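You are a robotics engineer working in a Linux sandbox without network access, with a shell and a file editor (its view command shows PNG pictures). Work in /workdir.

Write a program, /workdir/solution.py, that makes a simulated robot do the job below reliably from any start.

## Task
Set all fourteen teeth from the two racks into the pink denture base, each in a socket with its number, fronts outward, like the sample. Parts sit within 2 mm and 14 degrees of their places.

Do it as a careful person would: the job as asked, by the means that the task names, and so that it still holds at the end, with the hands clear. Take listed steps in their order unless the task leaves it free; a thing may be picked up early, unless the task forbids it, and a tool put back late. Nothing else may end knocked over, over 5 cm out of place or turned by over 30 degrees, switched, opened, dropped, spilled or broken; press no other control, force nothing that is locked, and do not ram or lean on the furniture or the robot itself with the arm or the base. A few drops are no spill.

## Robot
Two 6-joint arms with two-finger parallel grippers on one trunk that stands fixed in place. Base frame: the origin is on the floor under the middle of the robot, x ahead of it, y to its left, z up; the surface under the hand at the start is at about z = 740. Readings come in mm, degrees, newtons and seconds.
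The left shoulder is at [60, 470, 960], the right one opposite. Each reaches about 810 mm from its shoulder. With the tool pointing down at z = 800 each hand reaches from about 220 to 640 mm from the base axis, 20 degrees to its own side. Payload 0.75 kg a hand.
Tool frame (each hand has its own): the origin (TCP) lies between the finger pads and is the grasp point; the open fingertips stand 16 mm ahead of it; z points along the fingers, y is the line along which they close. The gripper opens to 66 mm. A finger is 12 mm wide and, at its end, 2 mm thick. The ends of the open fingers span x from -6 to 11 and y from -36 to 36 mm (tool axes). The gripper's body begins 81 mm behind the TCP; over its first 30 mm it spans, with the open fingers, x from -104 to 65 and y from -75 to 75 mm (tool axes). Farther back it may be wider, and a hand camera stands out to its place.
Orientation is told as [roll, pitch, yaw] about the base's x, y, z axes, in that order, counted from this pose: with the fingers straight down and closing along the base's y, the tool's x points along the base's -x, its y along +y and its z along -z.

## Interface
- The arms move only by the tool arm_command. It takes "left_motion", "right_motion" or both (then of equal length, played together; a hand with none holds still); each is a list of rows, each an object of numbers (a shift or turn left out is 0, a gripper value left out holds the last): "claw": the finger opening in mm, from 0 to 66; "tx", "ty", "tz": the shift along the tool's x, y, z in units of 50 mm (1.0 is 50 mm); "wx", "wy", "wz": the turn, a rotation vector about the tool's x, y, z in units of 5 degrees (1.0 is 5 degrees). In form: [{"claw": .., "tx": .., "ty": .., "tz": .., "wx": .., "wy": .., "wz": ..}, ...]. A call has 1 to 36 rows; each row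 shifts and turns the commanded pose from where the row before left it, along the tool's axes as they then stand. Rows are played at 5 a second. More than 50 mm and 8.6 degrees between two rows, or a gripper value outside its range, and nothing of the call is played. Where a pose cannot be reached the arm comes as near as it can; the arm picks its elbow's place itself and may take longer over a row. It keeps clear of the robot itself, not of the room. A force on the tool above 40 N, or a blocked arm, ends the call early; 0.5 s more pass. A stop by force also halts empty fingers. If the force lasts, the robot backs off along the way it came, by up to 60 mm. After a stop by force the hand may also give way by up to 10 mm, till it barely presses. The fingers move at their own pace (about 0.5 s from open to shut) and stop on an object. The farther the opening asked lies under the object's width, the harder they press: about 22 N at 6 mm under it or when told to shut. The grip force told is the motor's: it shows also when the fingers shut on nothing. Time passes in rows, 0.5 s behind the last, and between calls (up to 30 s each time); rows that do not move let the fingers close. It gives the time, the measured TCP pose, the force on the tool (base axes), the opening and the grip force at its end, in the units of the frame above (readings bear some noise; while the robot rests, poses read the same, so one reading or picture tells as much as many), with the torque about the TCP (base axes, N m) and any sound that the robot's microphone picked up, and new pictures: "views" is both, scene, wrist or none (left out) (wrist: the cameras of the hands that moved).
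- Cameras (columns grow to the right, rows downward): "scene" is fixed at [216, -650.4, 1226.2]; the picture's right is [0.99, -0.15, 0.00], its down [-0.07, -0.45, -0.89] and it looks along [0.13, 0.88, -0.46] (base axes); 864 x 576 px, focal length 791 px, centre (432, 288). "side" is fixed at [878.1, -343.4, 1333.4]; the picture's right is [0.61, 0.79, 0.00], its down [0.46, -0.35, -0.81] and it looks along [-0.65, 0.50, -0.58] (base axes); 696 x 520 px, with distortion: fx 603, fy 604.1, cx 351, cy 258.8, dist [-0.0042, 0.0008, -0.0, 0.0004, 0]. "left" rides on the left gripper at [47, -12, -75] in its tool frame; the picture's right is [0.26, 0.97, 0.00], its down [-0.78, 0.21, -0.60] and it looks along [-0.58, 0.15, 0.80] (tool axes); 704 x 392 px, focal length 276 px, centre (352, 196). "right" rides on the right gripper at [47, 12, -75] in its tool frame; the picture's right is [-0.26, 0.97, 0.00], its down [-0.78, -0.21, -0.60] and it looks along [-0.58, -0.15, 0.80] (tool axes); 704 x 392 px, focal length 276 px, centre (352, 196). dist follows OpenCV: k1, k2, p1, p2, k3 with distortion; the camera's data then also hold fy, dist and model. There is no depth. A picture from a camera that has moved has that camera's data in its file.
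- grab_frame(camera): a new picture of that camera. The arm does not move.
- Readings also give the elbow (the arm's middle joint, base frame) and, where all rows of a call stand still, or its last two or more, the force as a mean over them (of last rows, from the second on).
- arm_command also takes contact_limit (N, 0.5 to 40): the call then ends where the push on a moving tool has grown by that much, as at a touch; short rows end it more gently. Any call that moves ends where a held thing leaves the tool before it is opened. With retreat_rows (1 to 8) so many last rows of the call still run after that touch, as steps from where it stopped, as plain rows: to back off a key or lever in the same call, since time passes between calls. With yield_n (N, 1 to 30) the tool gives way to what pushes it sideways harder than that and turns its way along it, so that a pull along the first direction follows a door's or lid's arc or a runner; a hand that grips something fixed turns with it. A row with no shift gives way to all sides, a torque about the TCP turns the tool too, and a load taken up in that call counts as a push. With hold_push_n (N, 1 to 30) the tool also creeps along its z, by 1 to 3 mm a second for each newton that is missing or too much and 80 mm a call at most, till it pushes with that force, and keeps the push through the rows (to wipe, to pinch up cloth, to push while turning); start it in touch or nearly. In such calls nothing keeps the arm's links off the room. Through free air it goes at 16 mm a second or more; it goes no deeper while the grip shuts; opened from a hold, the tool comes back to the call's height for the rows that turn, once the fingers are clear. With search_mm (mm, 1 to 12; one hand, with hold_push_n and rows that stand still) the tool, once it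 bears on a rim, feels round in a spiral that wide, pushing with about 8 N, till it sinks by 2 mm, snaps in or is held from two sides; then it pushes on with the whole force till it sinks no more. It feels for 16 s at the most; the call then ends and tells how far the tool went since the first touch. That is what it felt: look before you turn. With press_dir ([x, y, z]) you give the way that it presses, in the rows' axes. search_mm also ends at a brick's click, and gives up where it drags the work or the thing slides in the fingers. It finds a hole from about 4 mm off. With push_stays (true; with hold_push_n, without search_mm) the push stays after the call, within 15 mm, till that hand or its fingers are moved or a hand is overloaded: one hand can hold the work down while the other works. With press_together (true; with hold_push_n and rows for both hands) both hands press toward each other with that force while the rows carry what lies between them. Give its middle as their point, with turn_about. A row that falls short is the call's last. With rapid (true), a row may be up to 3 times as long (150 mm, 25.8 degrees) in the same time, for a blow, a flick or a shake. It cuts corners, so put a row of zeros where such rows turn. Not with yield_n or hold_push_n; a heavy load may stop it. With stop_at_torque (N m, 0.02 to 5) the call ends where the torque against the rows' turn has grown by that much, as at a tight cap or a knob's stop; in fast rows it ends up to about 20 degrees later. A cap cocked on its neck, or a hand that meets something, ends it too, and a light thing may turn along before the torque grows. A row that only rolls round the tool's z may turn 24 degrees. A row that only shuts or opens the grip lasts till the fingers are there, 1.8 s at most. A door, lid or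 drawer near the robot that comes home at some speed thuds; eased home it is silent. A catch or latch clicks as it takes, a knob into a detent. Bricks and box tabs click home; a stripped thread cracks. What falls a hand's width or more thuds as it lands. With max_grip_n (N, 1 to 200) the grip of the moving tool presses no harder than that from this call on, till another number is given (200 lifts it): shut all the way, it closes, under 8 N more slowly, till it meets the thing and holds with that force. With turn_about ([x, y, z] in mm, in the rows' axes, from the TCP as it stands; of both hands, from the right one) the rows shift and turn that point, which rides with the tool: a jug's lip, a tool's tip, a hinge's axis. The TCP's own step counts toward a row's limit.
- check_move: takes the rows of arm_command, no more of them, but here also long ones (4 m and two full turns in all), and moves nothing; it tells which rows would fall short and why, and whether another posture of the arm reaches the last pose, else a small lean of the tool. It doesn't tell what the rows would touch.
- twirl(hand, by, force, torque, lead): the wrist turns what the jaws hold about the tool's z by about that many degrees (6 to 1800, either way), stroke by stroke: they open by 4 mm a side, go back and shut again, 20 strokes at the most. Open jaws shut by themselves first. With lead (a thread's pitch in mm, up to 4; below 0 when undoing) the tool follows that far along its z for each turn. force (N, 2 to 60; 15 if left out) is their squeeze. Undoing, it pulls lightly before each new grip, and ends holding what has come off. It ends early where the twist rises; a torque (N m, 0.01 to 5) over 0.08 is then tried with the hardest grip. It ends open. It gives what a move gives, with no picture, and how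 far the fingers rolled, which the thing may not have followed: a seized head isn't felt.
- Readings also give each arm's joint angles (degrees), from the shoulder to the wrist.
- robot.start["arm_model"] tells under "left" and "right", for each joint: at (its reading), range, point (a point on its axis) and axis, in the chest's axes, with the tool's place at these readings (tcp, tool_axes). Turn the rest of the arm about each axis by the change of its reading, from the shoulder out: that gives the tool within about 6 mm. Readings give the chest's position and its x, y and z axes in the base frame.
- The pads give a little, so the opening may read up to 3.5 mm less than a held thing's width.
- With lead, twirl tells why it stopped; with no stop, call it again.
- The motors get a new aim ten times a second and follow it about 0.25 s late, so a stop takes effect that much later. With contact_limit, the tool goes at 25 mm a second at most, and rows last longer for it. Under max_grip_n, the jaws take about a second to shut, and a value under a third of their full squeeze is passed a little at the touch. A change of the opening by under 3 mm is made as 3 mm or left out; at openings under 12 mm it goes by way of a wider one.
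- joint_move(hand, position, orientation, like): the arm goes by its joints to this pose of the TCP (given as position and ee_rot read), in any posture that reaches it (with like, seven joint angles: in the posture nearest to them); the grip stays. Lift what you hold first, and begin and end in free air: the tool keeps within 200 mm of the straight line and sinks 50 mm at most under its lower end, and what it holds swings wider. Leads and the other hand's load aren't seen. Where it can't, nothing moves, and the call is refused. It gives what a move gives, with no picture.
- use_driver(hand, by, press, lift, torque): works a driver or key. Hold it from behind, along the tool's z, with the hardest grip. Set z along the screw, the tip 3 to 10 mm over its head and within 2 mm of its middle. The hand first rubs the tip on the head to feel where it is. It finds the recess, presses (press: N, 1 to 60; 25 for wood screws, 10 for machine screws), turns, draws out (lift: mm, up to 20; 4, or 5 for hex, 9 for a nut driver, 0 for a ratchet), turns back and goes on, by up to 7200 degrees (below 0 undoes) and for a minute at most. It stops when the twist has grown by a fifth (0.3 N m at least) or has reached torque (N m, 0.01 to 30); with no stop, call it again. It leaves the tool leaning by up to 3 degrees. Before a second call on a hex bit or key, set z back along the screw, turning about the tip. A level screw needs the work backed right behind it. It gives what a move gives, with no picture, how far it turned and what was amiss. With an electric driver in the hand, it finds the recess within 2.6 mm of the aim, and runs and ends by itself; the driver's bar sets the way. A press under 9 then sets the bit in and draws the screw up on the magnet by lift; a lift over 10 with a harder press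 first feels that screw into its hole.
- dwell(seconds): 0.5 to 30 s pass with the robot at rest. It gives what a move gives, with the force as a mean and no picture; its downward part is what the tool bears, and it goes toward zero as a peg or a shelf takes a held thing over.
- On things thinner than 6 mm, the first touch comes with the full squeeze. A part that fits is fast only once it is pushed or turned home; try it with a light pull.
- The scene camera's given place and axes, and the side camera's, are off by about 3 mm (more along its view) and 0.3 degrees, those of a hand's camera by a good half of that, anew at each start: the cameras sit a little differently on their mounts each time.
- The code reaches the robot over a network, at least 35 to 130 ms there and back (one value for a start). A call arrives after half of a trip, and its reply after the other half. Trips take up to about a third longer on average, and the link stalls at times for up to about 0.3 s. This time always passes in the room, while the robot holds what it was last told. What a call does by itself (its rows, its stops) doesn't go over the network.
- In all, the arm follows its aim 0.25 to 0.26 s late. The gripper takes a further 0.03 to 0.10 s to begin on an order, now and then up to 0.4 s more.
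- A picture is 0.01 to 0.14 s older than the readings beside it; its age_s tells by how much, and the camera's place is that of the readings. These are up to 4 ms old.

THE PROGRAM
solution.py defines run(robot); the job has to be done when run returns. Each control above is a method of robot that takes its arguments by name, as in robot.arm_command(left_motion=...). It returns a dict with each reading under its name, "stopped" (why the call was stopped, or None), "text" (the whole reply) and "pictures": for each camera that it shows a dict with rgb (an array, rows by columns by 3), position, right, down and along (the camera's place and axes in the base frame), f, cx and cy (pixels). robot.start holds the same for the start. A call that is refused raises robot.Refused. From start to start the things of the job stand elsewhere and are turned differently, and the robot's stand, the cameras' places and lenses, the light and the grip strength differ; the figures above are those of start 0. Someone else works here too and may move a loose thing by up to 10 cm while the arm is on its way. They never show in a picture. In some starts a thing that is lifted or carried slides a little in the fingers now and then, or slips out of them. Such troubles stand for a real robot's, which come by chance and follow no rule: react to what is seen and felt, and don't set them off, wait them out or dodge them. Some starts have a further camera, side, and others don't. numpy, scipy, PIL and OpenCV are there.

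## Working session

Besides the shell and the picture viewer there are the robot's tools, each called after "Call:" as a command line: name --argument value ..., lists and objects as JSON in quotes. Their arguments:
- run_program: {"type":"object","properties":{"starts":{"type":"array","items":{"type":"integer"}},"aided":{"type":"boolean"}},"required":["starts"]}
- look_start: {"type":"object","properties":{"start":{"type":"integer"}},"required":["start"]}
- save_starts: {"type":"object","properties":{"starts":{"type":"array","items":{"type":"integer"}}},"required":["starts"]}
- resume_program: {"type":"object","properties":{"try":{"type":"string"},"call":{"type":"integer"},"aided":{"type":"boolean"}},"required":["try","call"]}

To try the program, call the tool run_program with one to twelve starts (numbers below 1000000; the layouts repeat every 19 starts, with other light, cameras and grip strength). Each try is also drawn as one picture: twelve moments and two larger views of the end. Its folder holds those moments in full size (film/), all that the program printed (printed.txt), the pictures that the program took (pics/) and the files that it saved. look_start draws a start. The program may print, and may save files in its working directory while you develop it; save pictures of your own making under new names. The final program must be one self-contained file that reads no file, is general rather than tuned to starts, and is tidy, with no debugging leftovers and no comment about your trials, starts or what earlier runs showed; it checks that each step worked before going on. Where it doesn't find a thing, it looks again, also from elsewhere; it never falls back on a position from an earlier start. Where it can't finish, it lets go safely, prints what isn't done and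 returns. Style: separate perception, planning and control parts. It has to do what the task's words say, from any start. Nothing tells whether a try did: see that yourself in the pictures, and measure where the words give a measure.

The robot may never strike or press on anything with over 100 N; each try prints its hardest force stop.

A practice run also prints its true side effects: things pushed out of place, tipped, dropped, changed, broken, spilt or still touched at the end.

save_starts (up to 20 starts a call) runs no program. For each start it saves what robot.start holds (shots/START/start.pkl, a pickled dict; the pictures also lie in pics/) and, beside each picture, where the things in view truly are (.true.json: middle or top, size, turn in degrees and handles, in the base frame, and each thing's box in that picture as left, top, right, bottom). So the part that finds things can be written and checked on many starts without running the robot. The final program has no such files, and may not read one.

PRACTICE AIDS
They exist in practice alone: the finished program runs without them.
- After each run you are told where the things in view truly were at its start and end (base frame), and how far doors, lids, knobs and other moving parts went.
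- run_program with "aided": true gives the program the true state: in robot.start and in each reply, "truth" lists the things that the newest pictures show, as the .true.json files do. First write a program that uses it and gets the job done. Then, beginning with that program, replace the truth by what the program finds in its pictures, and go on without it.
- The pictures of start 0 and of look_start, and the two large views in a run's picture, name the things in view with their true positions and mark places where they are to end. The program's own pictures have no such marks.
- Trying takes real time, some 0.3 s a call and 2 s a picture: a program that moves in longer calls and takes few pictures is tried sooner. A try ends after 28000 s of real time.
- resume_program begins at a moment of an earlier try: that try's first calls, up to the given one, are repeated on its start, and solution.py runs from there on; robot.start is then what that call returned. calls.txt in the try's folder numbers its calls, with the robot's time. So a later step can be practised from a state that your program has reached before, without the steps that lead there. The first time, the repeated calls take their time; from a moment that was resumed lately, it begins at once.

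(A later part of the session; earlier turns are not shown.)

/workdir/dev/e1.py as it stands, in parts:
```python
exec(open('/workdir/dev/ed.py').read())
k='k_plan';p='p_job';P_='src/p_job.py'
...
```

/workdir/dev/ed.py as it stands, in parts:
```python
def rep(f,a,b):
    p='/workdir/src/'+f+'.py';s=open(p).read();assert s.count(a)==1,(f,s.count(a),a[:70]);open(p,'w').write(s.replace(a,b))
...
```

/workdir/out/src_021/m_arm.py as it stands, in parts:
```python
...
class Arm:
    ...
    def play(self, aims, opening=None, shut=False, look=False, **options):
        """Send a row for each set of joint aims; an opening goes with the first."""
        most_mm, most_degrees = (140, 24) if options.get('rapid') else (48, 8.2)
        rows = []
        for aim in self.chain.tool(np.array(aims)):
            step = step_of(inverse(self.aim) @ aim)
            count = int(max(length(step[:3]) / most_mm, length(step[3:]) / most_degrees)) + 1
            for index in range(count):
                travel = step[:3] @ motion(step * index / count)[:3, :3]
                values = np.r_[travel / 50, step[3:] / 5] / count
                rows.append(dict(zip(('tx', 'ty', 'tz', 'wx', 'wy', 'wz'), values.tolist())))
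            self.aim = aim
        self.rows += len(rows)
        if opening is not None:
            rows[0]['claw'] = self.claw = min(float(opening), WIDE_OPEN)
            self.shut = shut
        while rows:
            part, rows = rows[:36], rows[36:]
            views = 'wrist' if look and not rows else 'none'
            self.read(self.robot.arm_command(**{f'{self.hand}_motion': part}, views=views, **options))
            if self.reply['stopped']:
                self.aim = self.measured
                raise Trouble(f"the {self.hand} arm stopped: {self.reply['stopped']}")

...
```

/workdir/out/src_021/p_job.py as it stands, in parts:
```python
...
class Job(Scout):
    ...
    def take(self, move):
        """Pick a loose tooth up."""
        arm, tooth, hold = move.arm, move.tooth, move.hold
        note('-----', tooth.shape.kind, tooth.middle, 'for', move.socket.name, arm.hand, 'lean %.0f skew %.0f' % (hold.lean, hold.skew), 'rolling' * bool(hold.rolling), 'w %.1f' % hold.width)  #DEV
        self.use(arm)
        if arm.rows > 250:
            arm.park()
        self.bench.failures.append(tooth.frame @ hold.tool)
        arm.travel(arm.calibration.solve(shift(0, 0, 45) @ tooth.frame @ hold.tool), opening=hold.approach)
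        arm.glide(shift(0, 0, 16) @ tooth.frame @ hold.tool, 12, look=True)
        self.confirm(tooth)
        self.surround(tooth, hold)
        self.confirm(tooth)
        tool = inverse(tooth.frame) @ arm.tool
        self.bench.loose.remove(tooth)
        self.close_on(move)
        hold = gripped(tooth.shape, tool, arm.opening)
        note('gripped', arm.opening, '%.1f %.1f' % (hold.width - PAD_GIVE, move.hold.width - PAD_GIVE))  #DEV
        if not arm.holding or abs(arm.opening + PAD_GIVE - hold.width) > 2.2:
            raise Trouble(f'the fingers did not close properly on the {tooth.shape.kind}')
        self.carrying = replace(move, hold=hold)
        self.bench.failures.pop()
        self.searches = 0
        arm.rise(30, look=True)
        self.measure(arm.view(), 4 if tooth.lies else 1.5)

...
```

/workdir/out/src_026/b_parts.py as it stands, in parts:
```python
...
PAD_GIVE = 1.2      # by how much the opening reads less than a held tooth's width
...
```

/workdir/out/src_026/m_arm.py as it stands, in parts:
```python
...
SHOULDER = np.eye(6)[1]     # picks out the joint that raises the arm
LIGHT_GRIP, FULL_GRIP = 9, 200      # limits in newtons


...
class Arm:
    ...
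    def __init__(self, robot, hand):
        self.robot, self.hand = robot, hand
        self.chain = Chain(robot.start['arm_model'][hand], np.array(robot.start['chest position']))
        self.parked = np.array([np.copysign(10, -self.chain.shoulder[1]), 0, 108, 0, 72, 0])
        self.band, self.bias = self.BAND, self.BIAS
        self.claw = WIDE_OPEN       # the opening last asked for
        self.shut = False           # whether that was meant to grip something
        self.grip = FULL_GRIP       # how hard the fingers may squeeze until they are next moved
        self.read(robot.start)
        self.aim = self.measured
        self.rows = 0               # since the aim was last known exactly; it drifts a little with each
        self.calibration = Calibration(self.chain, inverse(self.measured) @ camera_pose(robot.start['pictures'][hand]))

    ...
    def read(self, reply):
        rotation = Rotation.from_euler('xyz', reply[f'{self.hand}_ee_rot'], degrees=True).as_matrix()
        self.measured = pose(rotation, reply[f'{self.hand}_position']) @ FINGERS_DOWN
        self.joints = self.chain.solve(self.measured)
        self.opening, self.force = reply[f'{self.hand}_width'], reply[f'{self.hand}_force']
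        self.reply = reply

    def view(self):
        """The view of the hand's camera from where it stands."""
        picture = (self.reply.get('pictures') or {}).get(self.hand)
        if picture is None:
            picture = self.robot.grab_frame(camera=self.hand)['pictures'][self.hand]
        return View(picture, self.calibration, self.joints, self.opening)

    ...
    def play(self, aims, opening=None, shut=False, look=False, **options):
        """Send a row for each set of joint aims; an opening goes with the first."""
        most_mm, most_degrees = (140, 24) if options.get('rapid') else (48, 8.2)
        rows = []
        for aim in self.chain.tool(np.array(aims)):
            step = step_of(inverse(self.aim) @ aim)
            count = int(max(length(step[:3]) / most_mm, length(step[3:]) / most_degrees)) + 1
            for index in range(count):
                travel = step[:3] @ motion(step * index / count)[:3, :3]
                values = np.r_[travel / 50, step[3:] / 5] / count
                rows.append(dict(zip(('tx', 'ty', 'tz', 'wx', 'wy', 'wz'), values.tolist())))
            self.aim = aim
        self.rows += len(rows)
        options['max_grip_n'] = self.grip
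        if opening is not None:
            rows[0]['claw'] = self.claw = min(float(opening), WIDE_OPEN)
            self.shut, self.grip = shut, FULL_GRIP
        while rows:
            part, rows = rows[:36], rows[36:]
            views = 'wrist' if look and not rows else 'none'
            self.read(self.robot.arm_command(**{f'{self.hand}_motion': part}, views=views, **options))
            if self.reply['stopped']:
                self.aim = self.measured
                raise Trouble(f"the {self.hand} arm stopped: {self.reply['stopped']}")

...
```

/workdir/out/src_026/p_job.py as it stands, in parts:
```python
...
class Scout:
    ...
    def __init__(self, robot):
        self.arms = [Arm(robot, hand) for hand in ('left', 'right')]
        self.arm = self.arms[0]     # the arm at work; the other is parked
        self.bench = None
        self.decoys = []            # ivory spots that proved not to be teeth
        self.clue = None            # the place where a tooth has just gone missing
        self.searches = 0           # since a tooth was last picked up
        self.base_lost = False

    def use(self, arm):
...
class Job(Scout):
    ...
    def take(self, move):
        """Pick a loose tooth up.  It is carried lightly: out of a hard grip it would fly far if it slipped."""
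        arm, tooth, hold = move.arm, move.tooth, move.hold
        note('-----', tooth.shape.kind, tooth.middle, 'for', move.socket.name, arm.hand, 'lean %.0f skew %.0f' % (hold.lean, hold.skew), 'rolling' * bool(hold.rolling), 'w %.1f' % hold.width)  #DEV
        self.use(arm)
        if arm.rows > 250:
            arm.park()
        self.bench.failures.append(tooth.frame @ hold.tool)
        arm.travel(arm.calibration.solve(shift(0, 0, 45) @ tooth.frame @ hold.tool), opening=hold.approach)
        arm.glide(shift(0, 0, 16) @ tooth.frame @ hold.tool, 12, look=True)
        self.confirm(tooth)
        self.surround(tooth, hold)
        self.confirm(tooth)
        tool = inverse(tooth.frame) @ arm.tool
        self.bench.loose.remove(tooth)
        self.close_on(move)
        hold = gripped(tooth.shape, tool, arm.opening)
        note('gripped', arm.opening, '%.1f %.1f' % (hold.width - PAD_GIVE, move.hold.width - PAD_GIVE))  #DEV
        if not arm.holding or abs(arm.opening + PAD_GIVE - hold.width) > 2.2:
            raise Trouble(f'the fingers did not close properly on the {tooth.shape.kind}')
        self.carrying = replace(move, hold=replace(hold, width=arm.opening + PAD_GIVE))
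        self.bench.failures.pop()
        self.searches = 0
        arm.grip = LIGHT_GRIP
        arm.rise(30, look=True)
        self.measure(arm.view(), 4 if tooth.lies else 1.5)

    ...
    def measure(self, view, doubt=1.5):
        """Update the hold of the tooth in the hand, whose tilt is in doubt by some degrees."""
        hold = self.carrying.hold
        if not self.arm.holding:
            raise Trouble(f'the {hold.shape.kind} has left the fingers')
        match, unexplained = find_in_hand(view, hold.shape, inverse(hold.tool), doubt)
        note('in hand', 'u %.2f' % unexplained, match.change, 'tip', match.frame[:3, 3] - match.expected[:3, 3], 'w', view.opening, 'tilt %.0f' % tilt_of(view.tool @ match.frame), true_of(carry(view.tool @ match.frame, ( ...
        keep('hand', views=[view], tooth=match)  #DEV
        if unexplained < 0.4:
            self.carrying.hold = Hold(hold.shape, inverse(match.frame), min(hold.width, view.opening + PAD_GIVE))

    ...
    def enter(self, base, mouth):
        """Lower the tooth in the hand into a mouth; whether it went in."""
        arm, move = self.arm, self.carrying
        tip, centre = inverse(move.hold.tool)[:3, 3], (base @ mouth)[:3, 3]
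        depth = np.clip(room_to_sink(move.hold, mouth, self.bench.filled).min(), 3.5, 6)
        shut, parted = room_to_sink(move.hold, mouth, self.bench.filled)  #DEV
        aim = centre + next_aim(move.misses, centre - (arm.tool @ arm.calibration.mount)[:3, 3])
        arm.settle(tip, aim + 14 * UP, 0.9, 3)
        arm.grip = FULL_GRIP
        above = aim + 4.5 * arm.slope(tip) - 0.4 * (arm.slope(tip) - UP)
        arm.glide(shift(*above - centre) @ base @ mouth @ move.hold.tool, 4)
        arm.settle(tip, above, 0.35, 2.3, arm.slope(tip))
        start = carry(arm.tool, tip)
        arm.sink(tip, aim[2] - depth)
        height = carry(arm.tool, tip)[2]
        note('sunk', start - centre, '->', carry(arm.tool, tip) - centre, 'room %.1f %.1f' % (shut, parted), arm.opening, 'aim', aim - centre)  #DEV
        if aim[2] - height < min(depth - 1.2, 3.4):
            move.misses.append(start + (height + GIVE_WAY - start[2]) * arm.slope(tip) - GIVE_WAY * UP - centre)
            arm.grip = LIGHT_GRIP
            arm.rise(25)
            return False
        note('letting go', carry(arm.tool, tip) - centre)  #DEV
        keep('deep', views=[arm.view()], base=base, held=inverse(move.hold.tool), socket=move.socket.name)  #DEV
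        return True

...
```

```bash
cd /workdir; python3 - <<'E'
exec(open('/workdir/dev/ed.py').read())
rep('m_arm',"LIGHT_GRIP, FULL_GRIP = 9, 200      # limits in newtons\n","")
rep('m_arm',"        self.grip = FULL_GRIP       # how hard the fingers may squeeze until they are next moved\n","")
rep('m_arm',"        options['max_grip_n'] = self.grip\n","")
rep('m_arm',"self.shut, self.grip = shut, FULL_GRIP","self.shut = shut")
rep('p_job',"replace(move, hold=replace(hold, width=arm.opening + PAD_GIVE))","replace(move, hold=hold)")
rep('p_job',"""        self.searches = 0
        arm.grip = LIGHT_GRIP
""","""        self.searches = 0
""")
rep('p_job','''"""Pick a loose tooth up.  It is carried lightly: out of a hard grip it would fly far if it slipped."""''','''"""Pick a loose tooth up."""''')
rep('p_job',"min(hold.width, view.opening + PAD_GIVE))","view.opening + PAD_GIVE)")
rep('p_job',"        arm.grip = FULL_GRIP\n","")
rep('p_job',"            arm.grip = LIGHT_GRIP\n","")
E
diff -r out/src_021 src; dev/build.sh; cat src/c_view.py src/d_base.py
```

```text
diff -r out/src_021/k_plan.py src/k_plan.py
225c225
< GRIP_HEIGHTS = {'central incisor': (10.2, 13.6), 'lateral incisor': (10.2, 13.4), 'canine': (10.5, 12.5),
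---
> GRIP_HEIGHTS = {'central incisor': (9.9, 13.6), 'lateral incisor': (9.9, 13.4), 'canine': (10.5, 12.5),
diff -r out/src_021/m_arm.py src/m_arm.py
178c178
<         Returns by how much it is left off that line.
---
>         The later tries are content with less.  Returns by how much the point is left off that line.
181c181
<         for remaining in range(tries, -1, -1):
---
>         for done in range(tries + 1):
184c184,185
<             if not remaining or np.abs(self.joints - start).max() > 4 or (length(beside) <= level and abs(error[2]) <= height):
---
>             near = max(length(beside) / level, abs(error[2]) / height) <= max(done / 7, 1)
>             if near or done == tries or np.abs(self.joints - start).max() > 4:
diff -r out/src_021/p_job.py src/p_job.py
249c249,250
<         if beside > 1.6 or abs(carry(arm.tool, GRIP_POINT) - goal)[2] > (3.6 if tooth.lies else 1.6):
---
>         high = (carry(arm.tool, GRIP_POINT) - goal)[2]
>         if beside > 1.6 or (abs(high) > 3.6 if tooth.lies else not -1.6 < high < (0.9 if hold.rolling else 1.6)):
# ======================================================================================
# Perception: cameras and calibration
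# ======================================================================================

def camera_pose(picture):
    axes = np.array([picture['right'], picture['down'], picture['along']], float).T
    return pose(Rotation.from_matrix(axes).as_matrix(), picture['position'])


class Calibration:
    """Where the tool and its camera truly are when the motors read certain joint angles."""

    # Expected size of: joint offsets, sag under load, shift and tilt of the shoulder, slip of the camera.
    SPREAD = np.array([2, 2, 2, 4, 4, 4] + [0.5] * 4 + [7, 7, 7, 0.3, 0.3] + [1.5] * 3 + [0.2] * 3, float)

    def __init__(self, chain, mount):
        self.chain, self.nominal_mount = chain, mount
        self.values = np.zeros(len(self.SPREAD))

    @property
    def mount(self):
        return self.nominal_mount @ motion(self.values[15:])

    @property
    def footing(self):
        return shift(*self.chain.shoulder) @ motion(np.r_[self.values[10:15], 0]) @ shift(*-self.chain.shoulder)

    def joint_errors(self, joints):
        return self.values[:6] + np.r_[0, self.values[6:10], 0] * self.chain.levers(joints) / 500

    def tool(self, joints):
        return self.footing @ self.chain.tool(joints + self.joint_errors(joints))

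    def solve(self, tool, rough=False):
        """The readings for a true pose; roughly, with the sag of an arm that reaches far."""
        joints = self.chain.solve(inverse(self.footing) @ tool)
        return joints - self.joint_errors(np.array([0, 70, 35, 0, 55, 0.0]) if rough else joints - self.values[:6])


class View:
    """A picture and the pose of its camera.  A hand's view also knows the arm's state."""

    def __init__(self, picture, calibration=None, joints=None, opening=None):
        self.rgb = np.asarray(picture['rgb'])
        self.focal = picture['f']
        self.centre = np.array([picture['cx'], picture['cy']]) - 0.5
        self.size = np.array(self.rgb.shape[1::-1])
        self.calibration, self.joints, self.opening = calibration, joints, opening
        self.tool, self.camera = None, camera_pose(picture)
        self.relocate()

    def relocate(self):
        """Take up the calibration as it stands now."""
        if self.calibration:
            self.tool = self.calibration.tool(self.joints)
            self.camera = self.tool @ self.calibration.mount
            self.forget()

    def forget(self):
        """Free the images that were derived from the picture."""
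        for name in ('finger_mask', 'colour', 'redness', 'pink', 'yellowness'):
            self.__dict__.pop(name, None)

    def from_frame(self, frame):
        """The same view with another frame for the world."""
        view = copy(self)
        view.camera = inverse(frame) @ self.camera
        return view

    def project(self, points, camera=None):
        camera = self.camera if camera is None else camera
        seen = (np.asarray(points) - camera[:3, 3]) @ camera[:3, :3]
        return self.centre + self.focal * seen[..., :2] / np.maximum(seen[..., 2:], 1e-3)

    def rays(self, pixels):
        slopes = (np.asarray(pixels) - self.centre) / self.focal
        return unit(np.concatenate([slopes, np.ones_like(slopes[..., :1])], -1) @ self.camera[:3, :3].T)

    def on_level(self, pixels, z):
        """Where the rays of some pixels meet a level plane."""
        rays = self.rays(pixels)
        return self.camera[:3, 3] + rays * (z - self.camera[2, 3]) / np.minimum(rays[..., 2:], -1e-3)

    def scale_at(self, point):
        """Pixels for one millimetre at a point."""
        return self.focal / max((point - self.camera[:3, 3]) @ self.camera[:3, 2], 1.0)

    def shows(self, points, border=4):
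        """Whether points are in the picture and not behind the hand's own fingers."""
        pixels = self.project(points)
        inside = np.all((pixels > border) & (pixels < self.size - border - 1), axis=-1)
        column, row = np.moveaxis(np.clip(pixels, 0, self.size - 1).astype(int), -1, 0)
        return inside & ~self.finger_mask[row, column]

    @cached_property
    def finger_mask(self):
        mask = np.zeros(self.rgb.shape[:2], np.uint8)
        for side in (1, -1) if self.calibration else ():
            corners = finger_corners(self.opening, side)
            far_ends = corners[3:] + 1.9 * (corners[3:] - corners[:3])
            outline = self.project(np.vstack([corners, far_ends]), self.calibration.mount)
            cv2.fillConvexPoly(mask, cv2.convexHull(np.round(outline).astype(np.int32)), 1)
        return cv2.dilate(mask, np.ones((3, 3), np.uint8)) > 0

    @cached_property
    def colour(self):
        """The picture, balanced so that the table is about (1, 1, 1)."""
        pixels = self.rgb[::6, ::6].reshape(-1, 3).astype(np.float32) + 1
        brightness = pixels.sum(1) * (pixels[:, 0] < 1.22 * pixels[:, 1])
        pixels = pixels[brightness >= np.percentile(brightness, 75)]
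        return (self.rgb / np.median(pixels, axis=0)).astype(np.float32)

    @cached_property
    def redness(self):
        smooth = cv2.GaussianBlur(self.colour, (0, 0), 0.6)
        return smooth[..., 0] - smooth[..., 1]

    @cached_property
    def pink(self):
        red, green, blue = np.moveaxis(cv2.GaussianBlur(self.colour, (0, 0), 0.8) + 0.03, -1, 0)
        return (red > 1.3 * green) & (blue > 0.93 * green) & (red > 0.12)

    @cached_property
    def yellowness(self):
        smooth = cv2.GaussianBlur(self.colour, (0, 0), 0.8) + 0.04
        return np.log(smooth[..., 1] / smooth[..., 2])


def sample(image, pixels):
    return ndimage.map_coordinates(image, [pixels[..., 1], pixels[..., 0]], order=1, mode='nearest')


def morphed(operation, image, radius):
    disc = cv2.getStructuringElement(cv2.MORPH_ELLIPSE, (2 * radius + 1, 2 * radius + 1))
    return cv2.morphologyEx(image.astype(np.uint8) if image.dtype == bool else image, operation, disc)


grown, opened, closed = (partial(morphed, operation) for operation in (cv2.MORPH_DILATE, cv2.MORPH_OPEN, cv2.MORPH_CLOSE))


def find_edges(image, pixels, normals, reach, contrast):
    """The steepest rise of an image along each normal: where it is, and whether it is clear."""
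    steps = np.arange(-reach - 1, reach + 1.01, 0.25)
    profiles = sample(image, pixels[:, None] + steps[:, None] * normals[:, None])
    rises, steps = profiles[:, 6:] - profiles[:, :-6], steps[3:-3]
    best = np.clip(rises.argmax(1), 1, len(steps) - 2)
    before, peak, after = (rises[np.arange(len(best)), best + offset] for offset in (-1, 0, 1))
    place = steps[best] + 0.25 * np.clip((before - after) / (2 * (before - 2 * peak + after) - 1e-9), -1, 1)
    return pixels + place[:, None] * normals, (peak > contrast) & (best > 1) & (best < len(steps) - 2)


@dataclass
class Edges:
    """Points of a model, and the edges that they were matched with in a view."""
    view: View
    points: np.ndarray
    pixels: np.ndarray
    normals: np.ndarray
    sought: int = 0     # how many of the model's points should have been visible

    def errors(self, camera):
        """Distances in pixels, given the camera's pose in the model's frame."""
        return ((self.view.project(self.points, camera) - self.pixels) * self.normals).sum(1)


def finger_edges(view, reach):
    """Match the outline of the fingertips, which are black against whatever lies behind."""
    mount, points, normals = view.calibration.mount, [], []
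    for side in (1, -1):
        corners = finger_corners(view.opening, side)
        outline = view.project(corners, mount)
        for a, b in ((1, 4), (0, 2), (2, 5)):
            normal = unit((outline[b] - outline[a])[::-1] * [1, -1])
            normal *= np.sign(normal @ (outline[a] - outline.mean(0)))
            if ((outline - outline[a]) @ normal).max() < 0.01:
                points.append(corners[a] + np.linspace(0.15, 0.75, 5)[:, None] * (corners[b] - corners[a]))
                normals.append(np.tile(normal, (5, 1)))
    points, normals = np.vstack(points), np.vstack(normals)
    grey = cv2.GaussianBlur(view.colour.mean(2), (0, 0), 0.6)
    pixels, clear = find_edges(grey, view.project(points, mount), normals, reach, 0.15)
    return Edges(view, points[clear], pixels[clear], normals[clear])


@dataclass
class Evidence:
    """What the arms are calibrated against."""
    fingers: list = field(default_factory=list)     # Edges of the fingertips
    rims: list = field(default_factory=list)        # Edges of the sockets
    base: np.ndarray = field(default_factory=lambda: np.eye(4))
    marks: np.ndarray = field(default_factory=lambda: np.zeros((0, 3)))     # points on the teeth
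    levels: list = field(default_factory=list)      # for each mark, its height and how sure that is
    spots: list = field(default_factory=list)       # (view, indices of marks, their pixels)

    def add_mark(self, mark, level, views, pixels):
        self.spots += [(view, [len(self.marks)], pixel) for view, pixel in zip(views, pixels)]
        self.marks = np.vstack([self.marks, mark])
        self.levels.append(level)

    def calibrate(self):
        """Adjust the arms' calibrations, the base's pose and the marks to all that was seen."""
        views = list(dict.fromkeys([edges.view for edges in self.fingers + self.rims]
                                   + [view for view, _, _ in self.spots]))
        arms = list(dict.fromkeys(view.calibration for view in views))
        groups = [[view for view in views if view.calibration is arm] for arm in arms]
        free = len(arms) * len(Calibration.SPREAD)
        heights, doubts = np.reshape(self.levels, (-1, 2)).T

        def unpack(x):
            for arm, values in zip(arms, np.split(x[:free], len(arms))):
                arm.values = values * Calibration.SPREAD
            return (self.base @ standing(x[free], x[free + 1], 0, x[free + 2]),
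                    self.marks + x[free + 3:].reshape(-1, 3))

        def cost(x):
            base, marks = unpack(x)
            to_base, cameras, mounts = inverse(base), {}, {arm: arm.mount for arm in arms}
            for arm, group in zip(arms, groups):
                cameras.update(zip(group, arm.tool(np.array([view.joints for view in group])) @ mounts[arm]))
            misfit = np.concatenate(
                [edges.errors(mounts[edges.view.calibration]) / 0.4 for edges in self.fingers]
                + [edges.errors(to_base @ cameras[edges.view]) / 2 for edges in self.rims]
                + [(view.project(marks[which], cameras[view]) - pixels).ravel() / 0.45
                   for view, which, pixels in self.spots])
            return np.r_[misfit / (1 + misfit ** 2 / 4) ** 0.4, x[:free], (marks[:, 2] - heights) / doubts,
                         x[free:] / 50]

        start = np.concatenate([arm.values / Calibration.SPREAD for arm in arms] + [np.zeros(3 + self.marks.size)])
        self.base, self.marks = unpack(least_squares(cost, start, max_nfev=12).x)
        for view in views:
            view.relocate()


# ======================================================================================
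# Perception: the denture base
# ======================================================================================

LIKE_THE_BASE = 0.74        # the least correlation between the base and a drawing of it


def blobs(mask, smallest):
    """The centres and areas of a mask's connected parts."""
    _, _, stats, centres = cv2.connectedComponentsWithStats(mask.astype(np.uint8))
    big = np.flatnonzero(stats[1:, cv2.CC_STAT_AREA] >= smallest) + 1
    return centres[big], stats[big, cv2.CC_STAT_AREA]


def pink_places(view):
    """Where pink things of about the base's size are, were they as high as the base."""
    places = []
    for centre, area in zip(*blobs(cv2.morphologyEx(view.pink.astype(np.uint8), cv2.MORPH_CLOSE,
                                                    np.ones((5, 5), np.uint8)), 60)):
        place = view.on_level(centre, RIM_Z - 5)
        if 400 < area / view.scale_at(place) ** 2 < 7000:
            places.append(place)
    return places


def draw_base(yaw, eye, filled, scale, half):
    """How red the base looks on the level of its rims, to an eye at some offset, at scale pixels to the millimetre."""
    def pixels(points):
        rays = carry(turn('z', yaw), points) - eye
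        return np.round(((eye - rays * eye[2] / rays[:, 2:])[:, :2] * scale + half) * 16).astype(np.int32)

    image = np.zeros((2 * half + 1, 2 * half + 1), np.uint8)
    cv2.fillPoly(image, [pixels(GUM_LINE - PALATE_DEPTH * UP)], 220, cv2.LINE_AA, 4)
    for depth, shade in ((9, 160), (4.5, 180), (0, 250)):
        cv2.polylines(image, [pixels(GUM_LINE - depth * UP)], False, shade, round(GUM_WIDTH * scale) - 1, cv2.LINE_AA, 4)
    cv2.fillPoly(image, [pixels(socket.rim) for socket in SOCKETS], 60, cv2.LINE_AA, 4)
    for shape, seat in crowns_in(filled):
        cv2.fillConvexPoly(image, cv2.convexHull(pixels(carry(seat, shape.surface[::16]))), 20, cv2.LINE_AA, 4)
    return image.astype(np.float32)


def match_base(view, near, filled, yaws=range(0, 360, 8), sizes=(1.0,)):
    """Find the base within a few centimetres of a place: the match's quality and the base's pose.

    sizes are the apparent sizes to try, for a camera whose height is uncertain.
    """
    scale, half, span, eye = 1.5, 66, 115, view.camera[:3, 3]
    xs, ys = np.meshgrid(*2 * [np.arange(-span, span + 1) / scale])
    ground = np.dstack([near[0] + xs, near[1] + ys, np.full(xs.shape, RIM_Z)])
    seen = view.shows(ground, 0).astype(np.float32)
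    above = sample(np.clip(view.redness, 0, None), view.project(ground)) * seen
    correlate = partial(cv2.matchTemplate, method=cv2.TM_CCORR)
    count, total, squares = (correlate(image, np.ones((2 * half + 1,) * 2, np.float32)) for image in (seen, above, above ** 2))

    def match(yaw, size):
        drawing = draw_base(yaw, eye - ground[span, span], filled, scale * size, half) / 250
        mean = correlate(seen, drawing) / (count + 1)
        spreads = (correlate(seen, drawing ** 2) - count * mean ** 2 + 50) * (squares - total ** 2 / (count + 1) + 1)
        _, score, _, (column, row) = cv2.minMaxLoc((correlate(above, drawing) - mean * total) / np.sqrt(spreads))
        return score, yaw, size, ground[row + half, column + half]

    rough = max((match(yaw, 1.0) for yaw in yaws), key=lambda found: found[0])[1]
    score, yaw, size, place = max((match(yaw, size) for yaw in rough + np.arange(-9, 10, 1.5) for size in sizes),
                                  key=lambda found: found[0])
    return score, standing(*eye + (place - eye) / size, yaw)


def ivory_on_gum(view):
    """A mask of where a view, in the base's frame, shows ivory in place of the pink gum or palate."""
    gum = np.zeros(view.rgb.shape[:2], np.uint8)
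    pads = GUM_LINE[:, None] + carry(turn('z', np.arange(0, 360, 45)), (GUM_WIDTH / 2 - 1, 0, -0.5))
    for part in [*np.hstack([pads[1:], pads[:-1]]), GUM_LINE[2:-2]]:
        cv2.fillConvexPoly(gum, cv2.convexHull(view.project(np.vstack([part, part - 5 * UP])).astype(np.int32)), 1)
    red, green, _ = np.moveaxis(view.colour, -1, 0) + 0.04
    return (gum > view.finger_mask) & (view.yellowness - 0.2 * np.log(red / green) > 0.035) & (green > 0.2) & (red < 1.25 * green)


def blocked(teeth, points, directions):
    """Whether rays from some points run into any of some teeth, given as (shape, pose)."""
    samples = (points[:, None] + np.arange(1.0, 17.0)[:, None] * directions[:, None]).reshape(-1, 3)
    hit = np.zeros(len(samples), bool)
    for shape, frame in teeth:
        near = np.flatnonzero(length(samples - carry(frame, (0, 0, 9))) < 11)
        hit[near] |= shape.lookup(carry(inverse(frame), samples[near]))[:, 0] < 0.6
    return hit.reshape(len(points), 16).any(1)


def seated_teeth(sockets):
    """Shapes and poses, in the base's frame, of the teeth that fill some sockets."""
    return [(SHAPES[socket.kind], socket.seat) for socket in sockets]


def rim_edges(view, base, reach, filled=(), others=()):
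    """Match the rims of the empty sockets.  others are further teeth, in the base's frame."""
    sockets = [socket for socket in SOCKETS if socket not in filled]
    corners = np.reshape([socket.rim for socket in sockets], (-1, 3))
    sides = np.reshape([np.roll(socket.rim, -1, 0) for socket in sockets], (-1, 3)) - corners
    points = (corners[:, None] + np.linspace(0.22, 0.78, 4)[:, None] * sides[:, None]).reshape(-1, 3)
    camera = inverse(base) @ view.camera
    pixels = view.project(points, camera)
    along = unit(view.project(points + 0.01 * np.repeat(sides, 4, 0), camera) - pixels)
    outward = along[:, ::-1] * [-1, 1]
    found, clear = find_edges(view.redness, pixels, outward, reach, 0.035)
    visible = view.shows(carry(base, points))
    visible &= ~blocked(seated_teeth(filled) + list(others), points, unit(camera[:3, 3] - points))
    clear &= visible & (sample(view.pink, found + outward) > 0.5)
    return Edges(view, points[clear], found[clear], outward[clear], visible.sum())


def crown_outline(shape, frame, eye, lowest, margin):
    """The points of a tooth, above some height on it, that an eye sees edge-on; their normals and their rays."""
    crown = shape.surface[shape.surface[:, 2] > lowest]
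    spots, faces = carry(frame, crown), shape.lookup(crown)[:, 1:4] @ frame[:3, :3].T
    rays = unit(spots - eye)
    outline = np.abs((faces * rays).sum(1)) < margin
    return spots[outline], faces[outline], rays[outline]


def crown_edges(view, base, reach, filled, others=()):
    """Match the outlines of the seated teeth where no other tooth lies before or behind them."""
    camera, teeth = inverse(base) @ view.camera, seated_teeth(filled)
    points, normals = [np.zeros((0, 3))], [np.zeros((0, 3))]
    for index, (shape, seat) in enumerate(teeth):
        spots, faces, rays = (item[::3] for item in crown_outline(shape, seat, camera[:3, 3], ROOT_LENGTH + 1.5, 0.12))
        rest = teeth[:index] + teeth[index + 1:] + list(others)
        free = ~(blocked(rest, spots + faces, rays) | blocked(rest, spots + faces, -rays))
        points.append(spots[free])
        normals.append(faces[free])
    points, normals = np.vstack(points), np.vstack(normals)
    pixels = view.project(points, camera)
    outward = unit(view.project(points + 0.01 * normals, camera) - pixels)
    found, clear = find_edges(-view.yellowness, pixels, outward, reach, 0.035)
    visible = view.shows(carry(base, points + normals))
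    clear &= visible
    return Edges(view, points[clear], found[clear], outward[clear], visible.sum())


def fit_base(view, base, spread, reaches, filled=(), others=(), focus=(0, 0)):
    """Refine the base's pose on the rims of its sockets and the outlines of its teeth, most closely round a focus.

    spread is how far each of the six coordinates may be off.  Returns the pose and the
    share of the edge points in view that agree with it, less a little where these are few.
    """
    x, agreement = np.zeros(6), 0
    for reach in reaches:
        matches = [find(view, base @ motion(x * spread), reach, filled, others) for find in (rim_edges, crown_edges)]
        weights = np.concatenate([trust * (1 + 3 * np.exp(-(gap(edges.points, focus) / 8) ** 2))
                                  for edges, trust in zip(matches, (0.8, 0.25))])

        def misfit(x):
            camera = inverse(base @ motion(x * spread)) @ view.camera
            errors = np.concatenate([edges.errors(camera) for edges in matches])
            return errors / np.sqrt(1 + (errors * 4 / reach) ** 2)

        x = least_squares(lambda x: np.r_[weights * misfit(x), x], x, max_nfev=10).x
        agreement = np.sum(np.abs(misfit(x)) < 0.3) / (sum(edges.sought for edges in matches) + 30)
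    return base @ motion(x * spread), agreement


def sight_base(view, near, within):
    """The empty base's pose as a view shows it, whether or not its camera is calibrated, and how well it agrees."""
    fits = [fit_base(view, match_base(view, place, (), sizes=(0.88, 0.94, 1.0, 1.06, 1.12))[1], (25, 25, 25, 18, 18, 18), (5, 3, 2, 1.5, 1.5))
            for place in pink_places(view) if gap(place, near) < within]
    return max(fits, key=lambda fit: fit[1], default=(None, 0))


def track_base(view, base, filled, others=(), focus=(0, 0)):
    """The base's pose in a calibrated view; None if it is not about where it was."""
    likeness, rough = match_base(view, base[:3, 3], filled, [yaw_of(base)])
    found, agreement = fit_base(view, rough, (1, 1, 0.05, 0.01, 0.01, 1), (3, 2, 1.5), filled, others, focus)
    change = step_of(inverse(base) @ found)
    note('sight', '%.2f %.2f' % (likeness, agreement), change)  #DEV
    seen = likeness > LIKE_THE_BASE or agreement > 0.25
    return found if seen and length(change[:2]) < 12 and abs(change[5]) < 9 else None


def base_among(views, near, filled):
    """The base's pose as the best of some calibrated views shows it, if it has been moved from a place; or None."""
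    matches = [match_base(view, place, filled) for view in views for place in pink_places(view) if gap(place, near) < 180]
    note('base among', np.array([100 * match[0] for match in matches]))  #DEV
    return max((match for match in matches if match[0] > LIKE_THE_BASE), key=lambda match: match[0], default=(0, None))[1]


def levelled(base):
    return standing(*base[:2, 3], RIM_Z, yaw_of(base))
```

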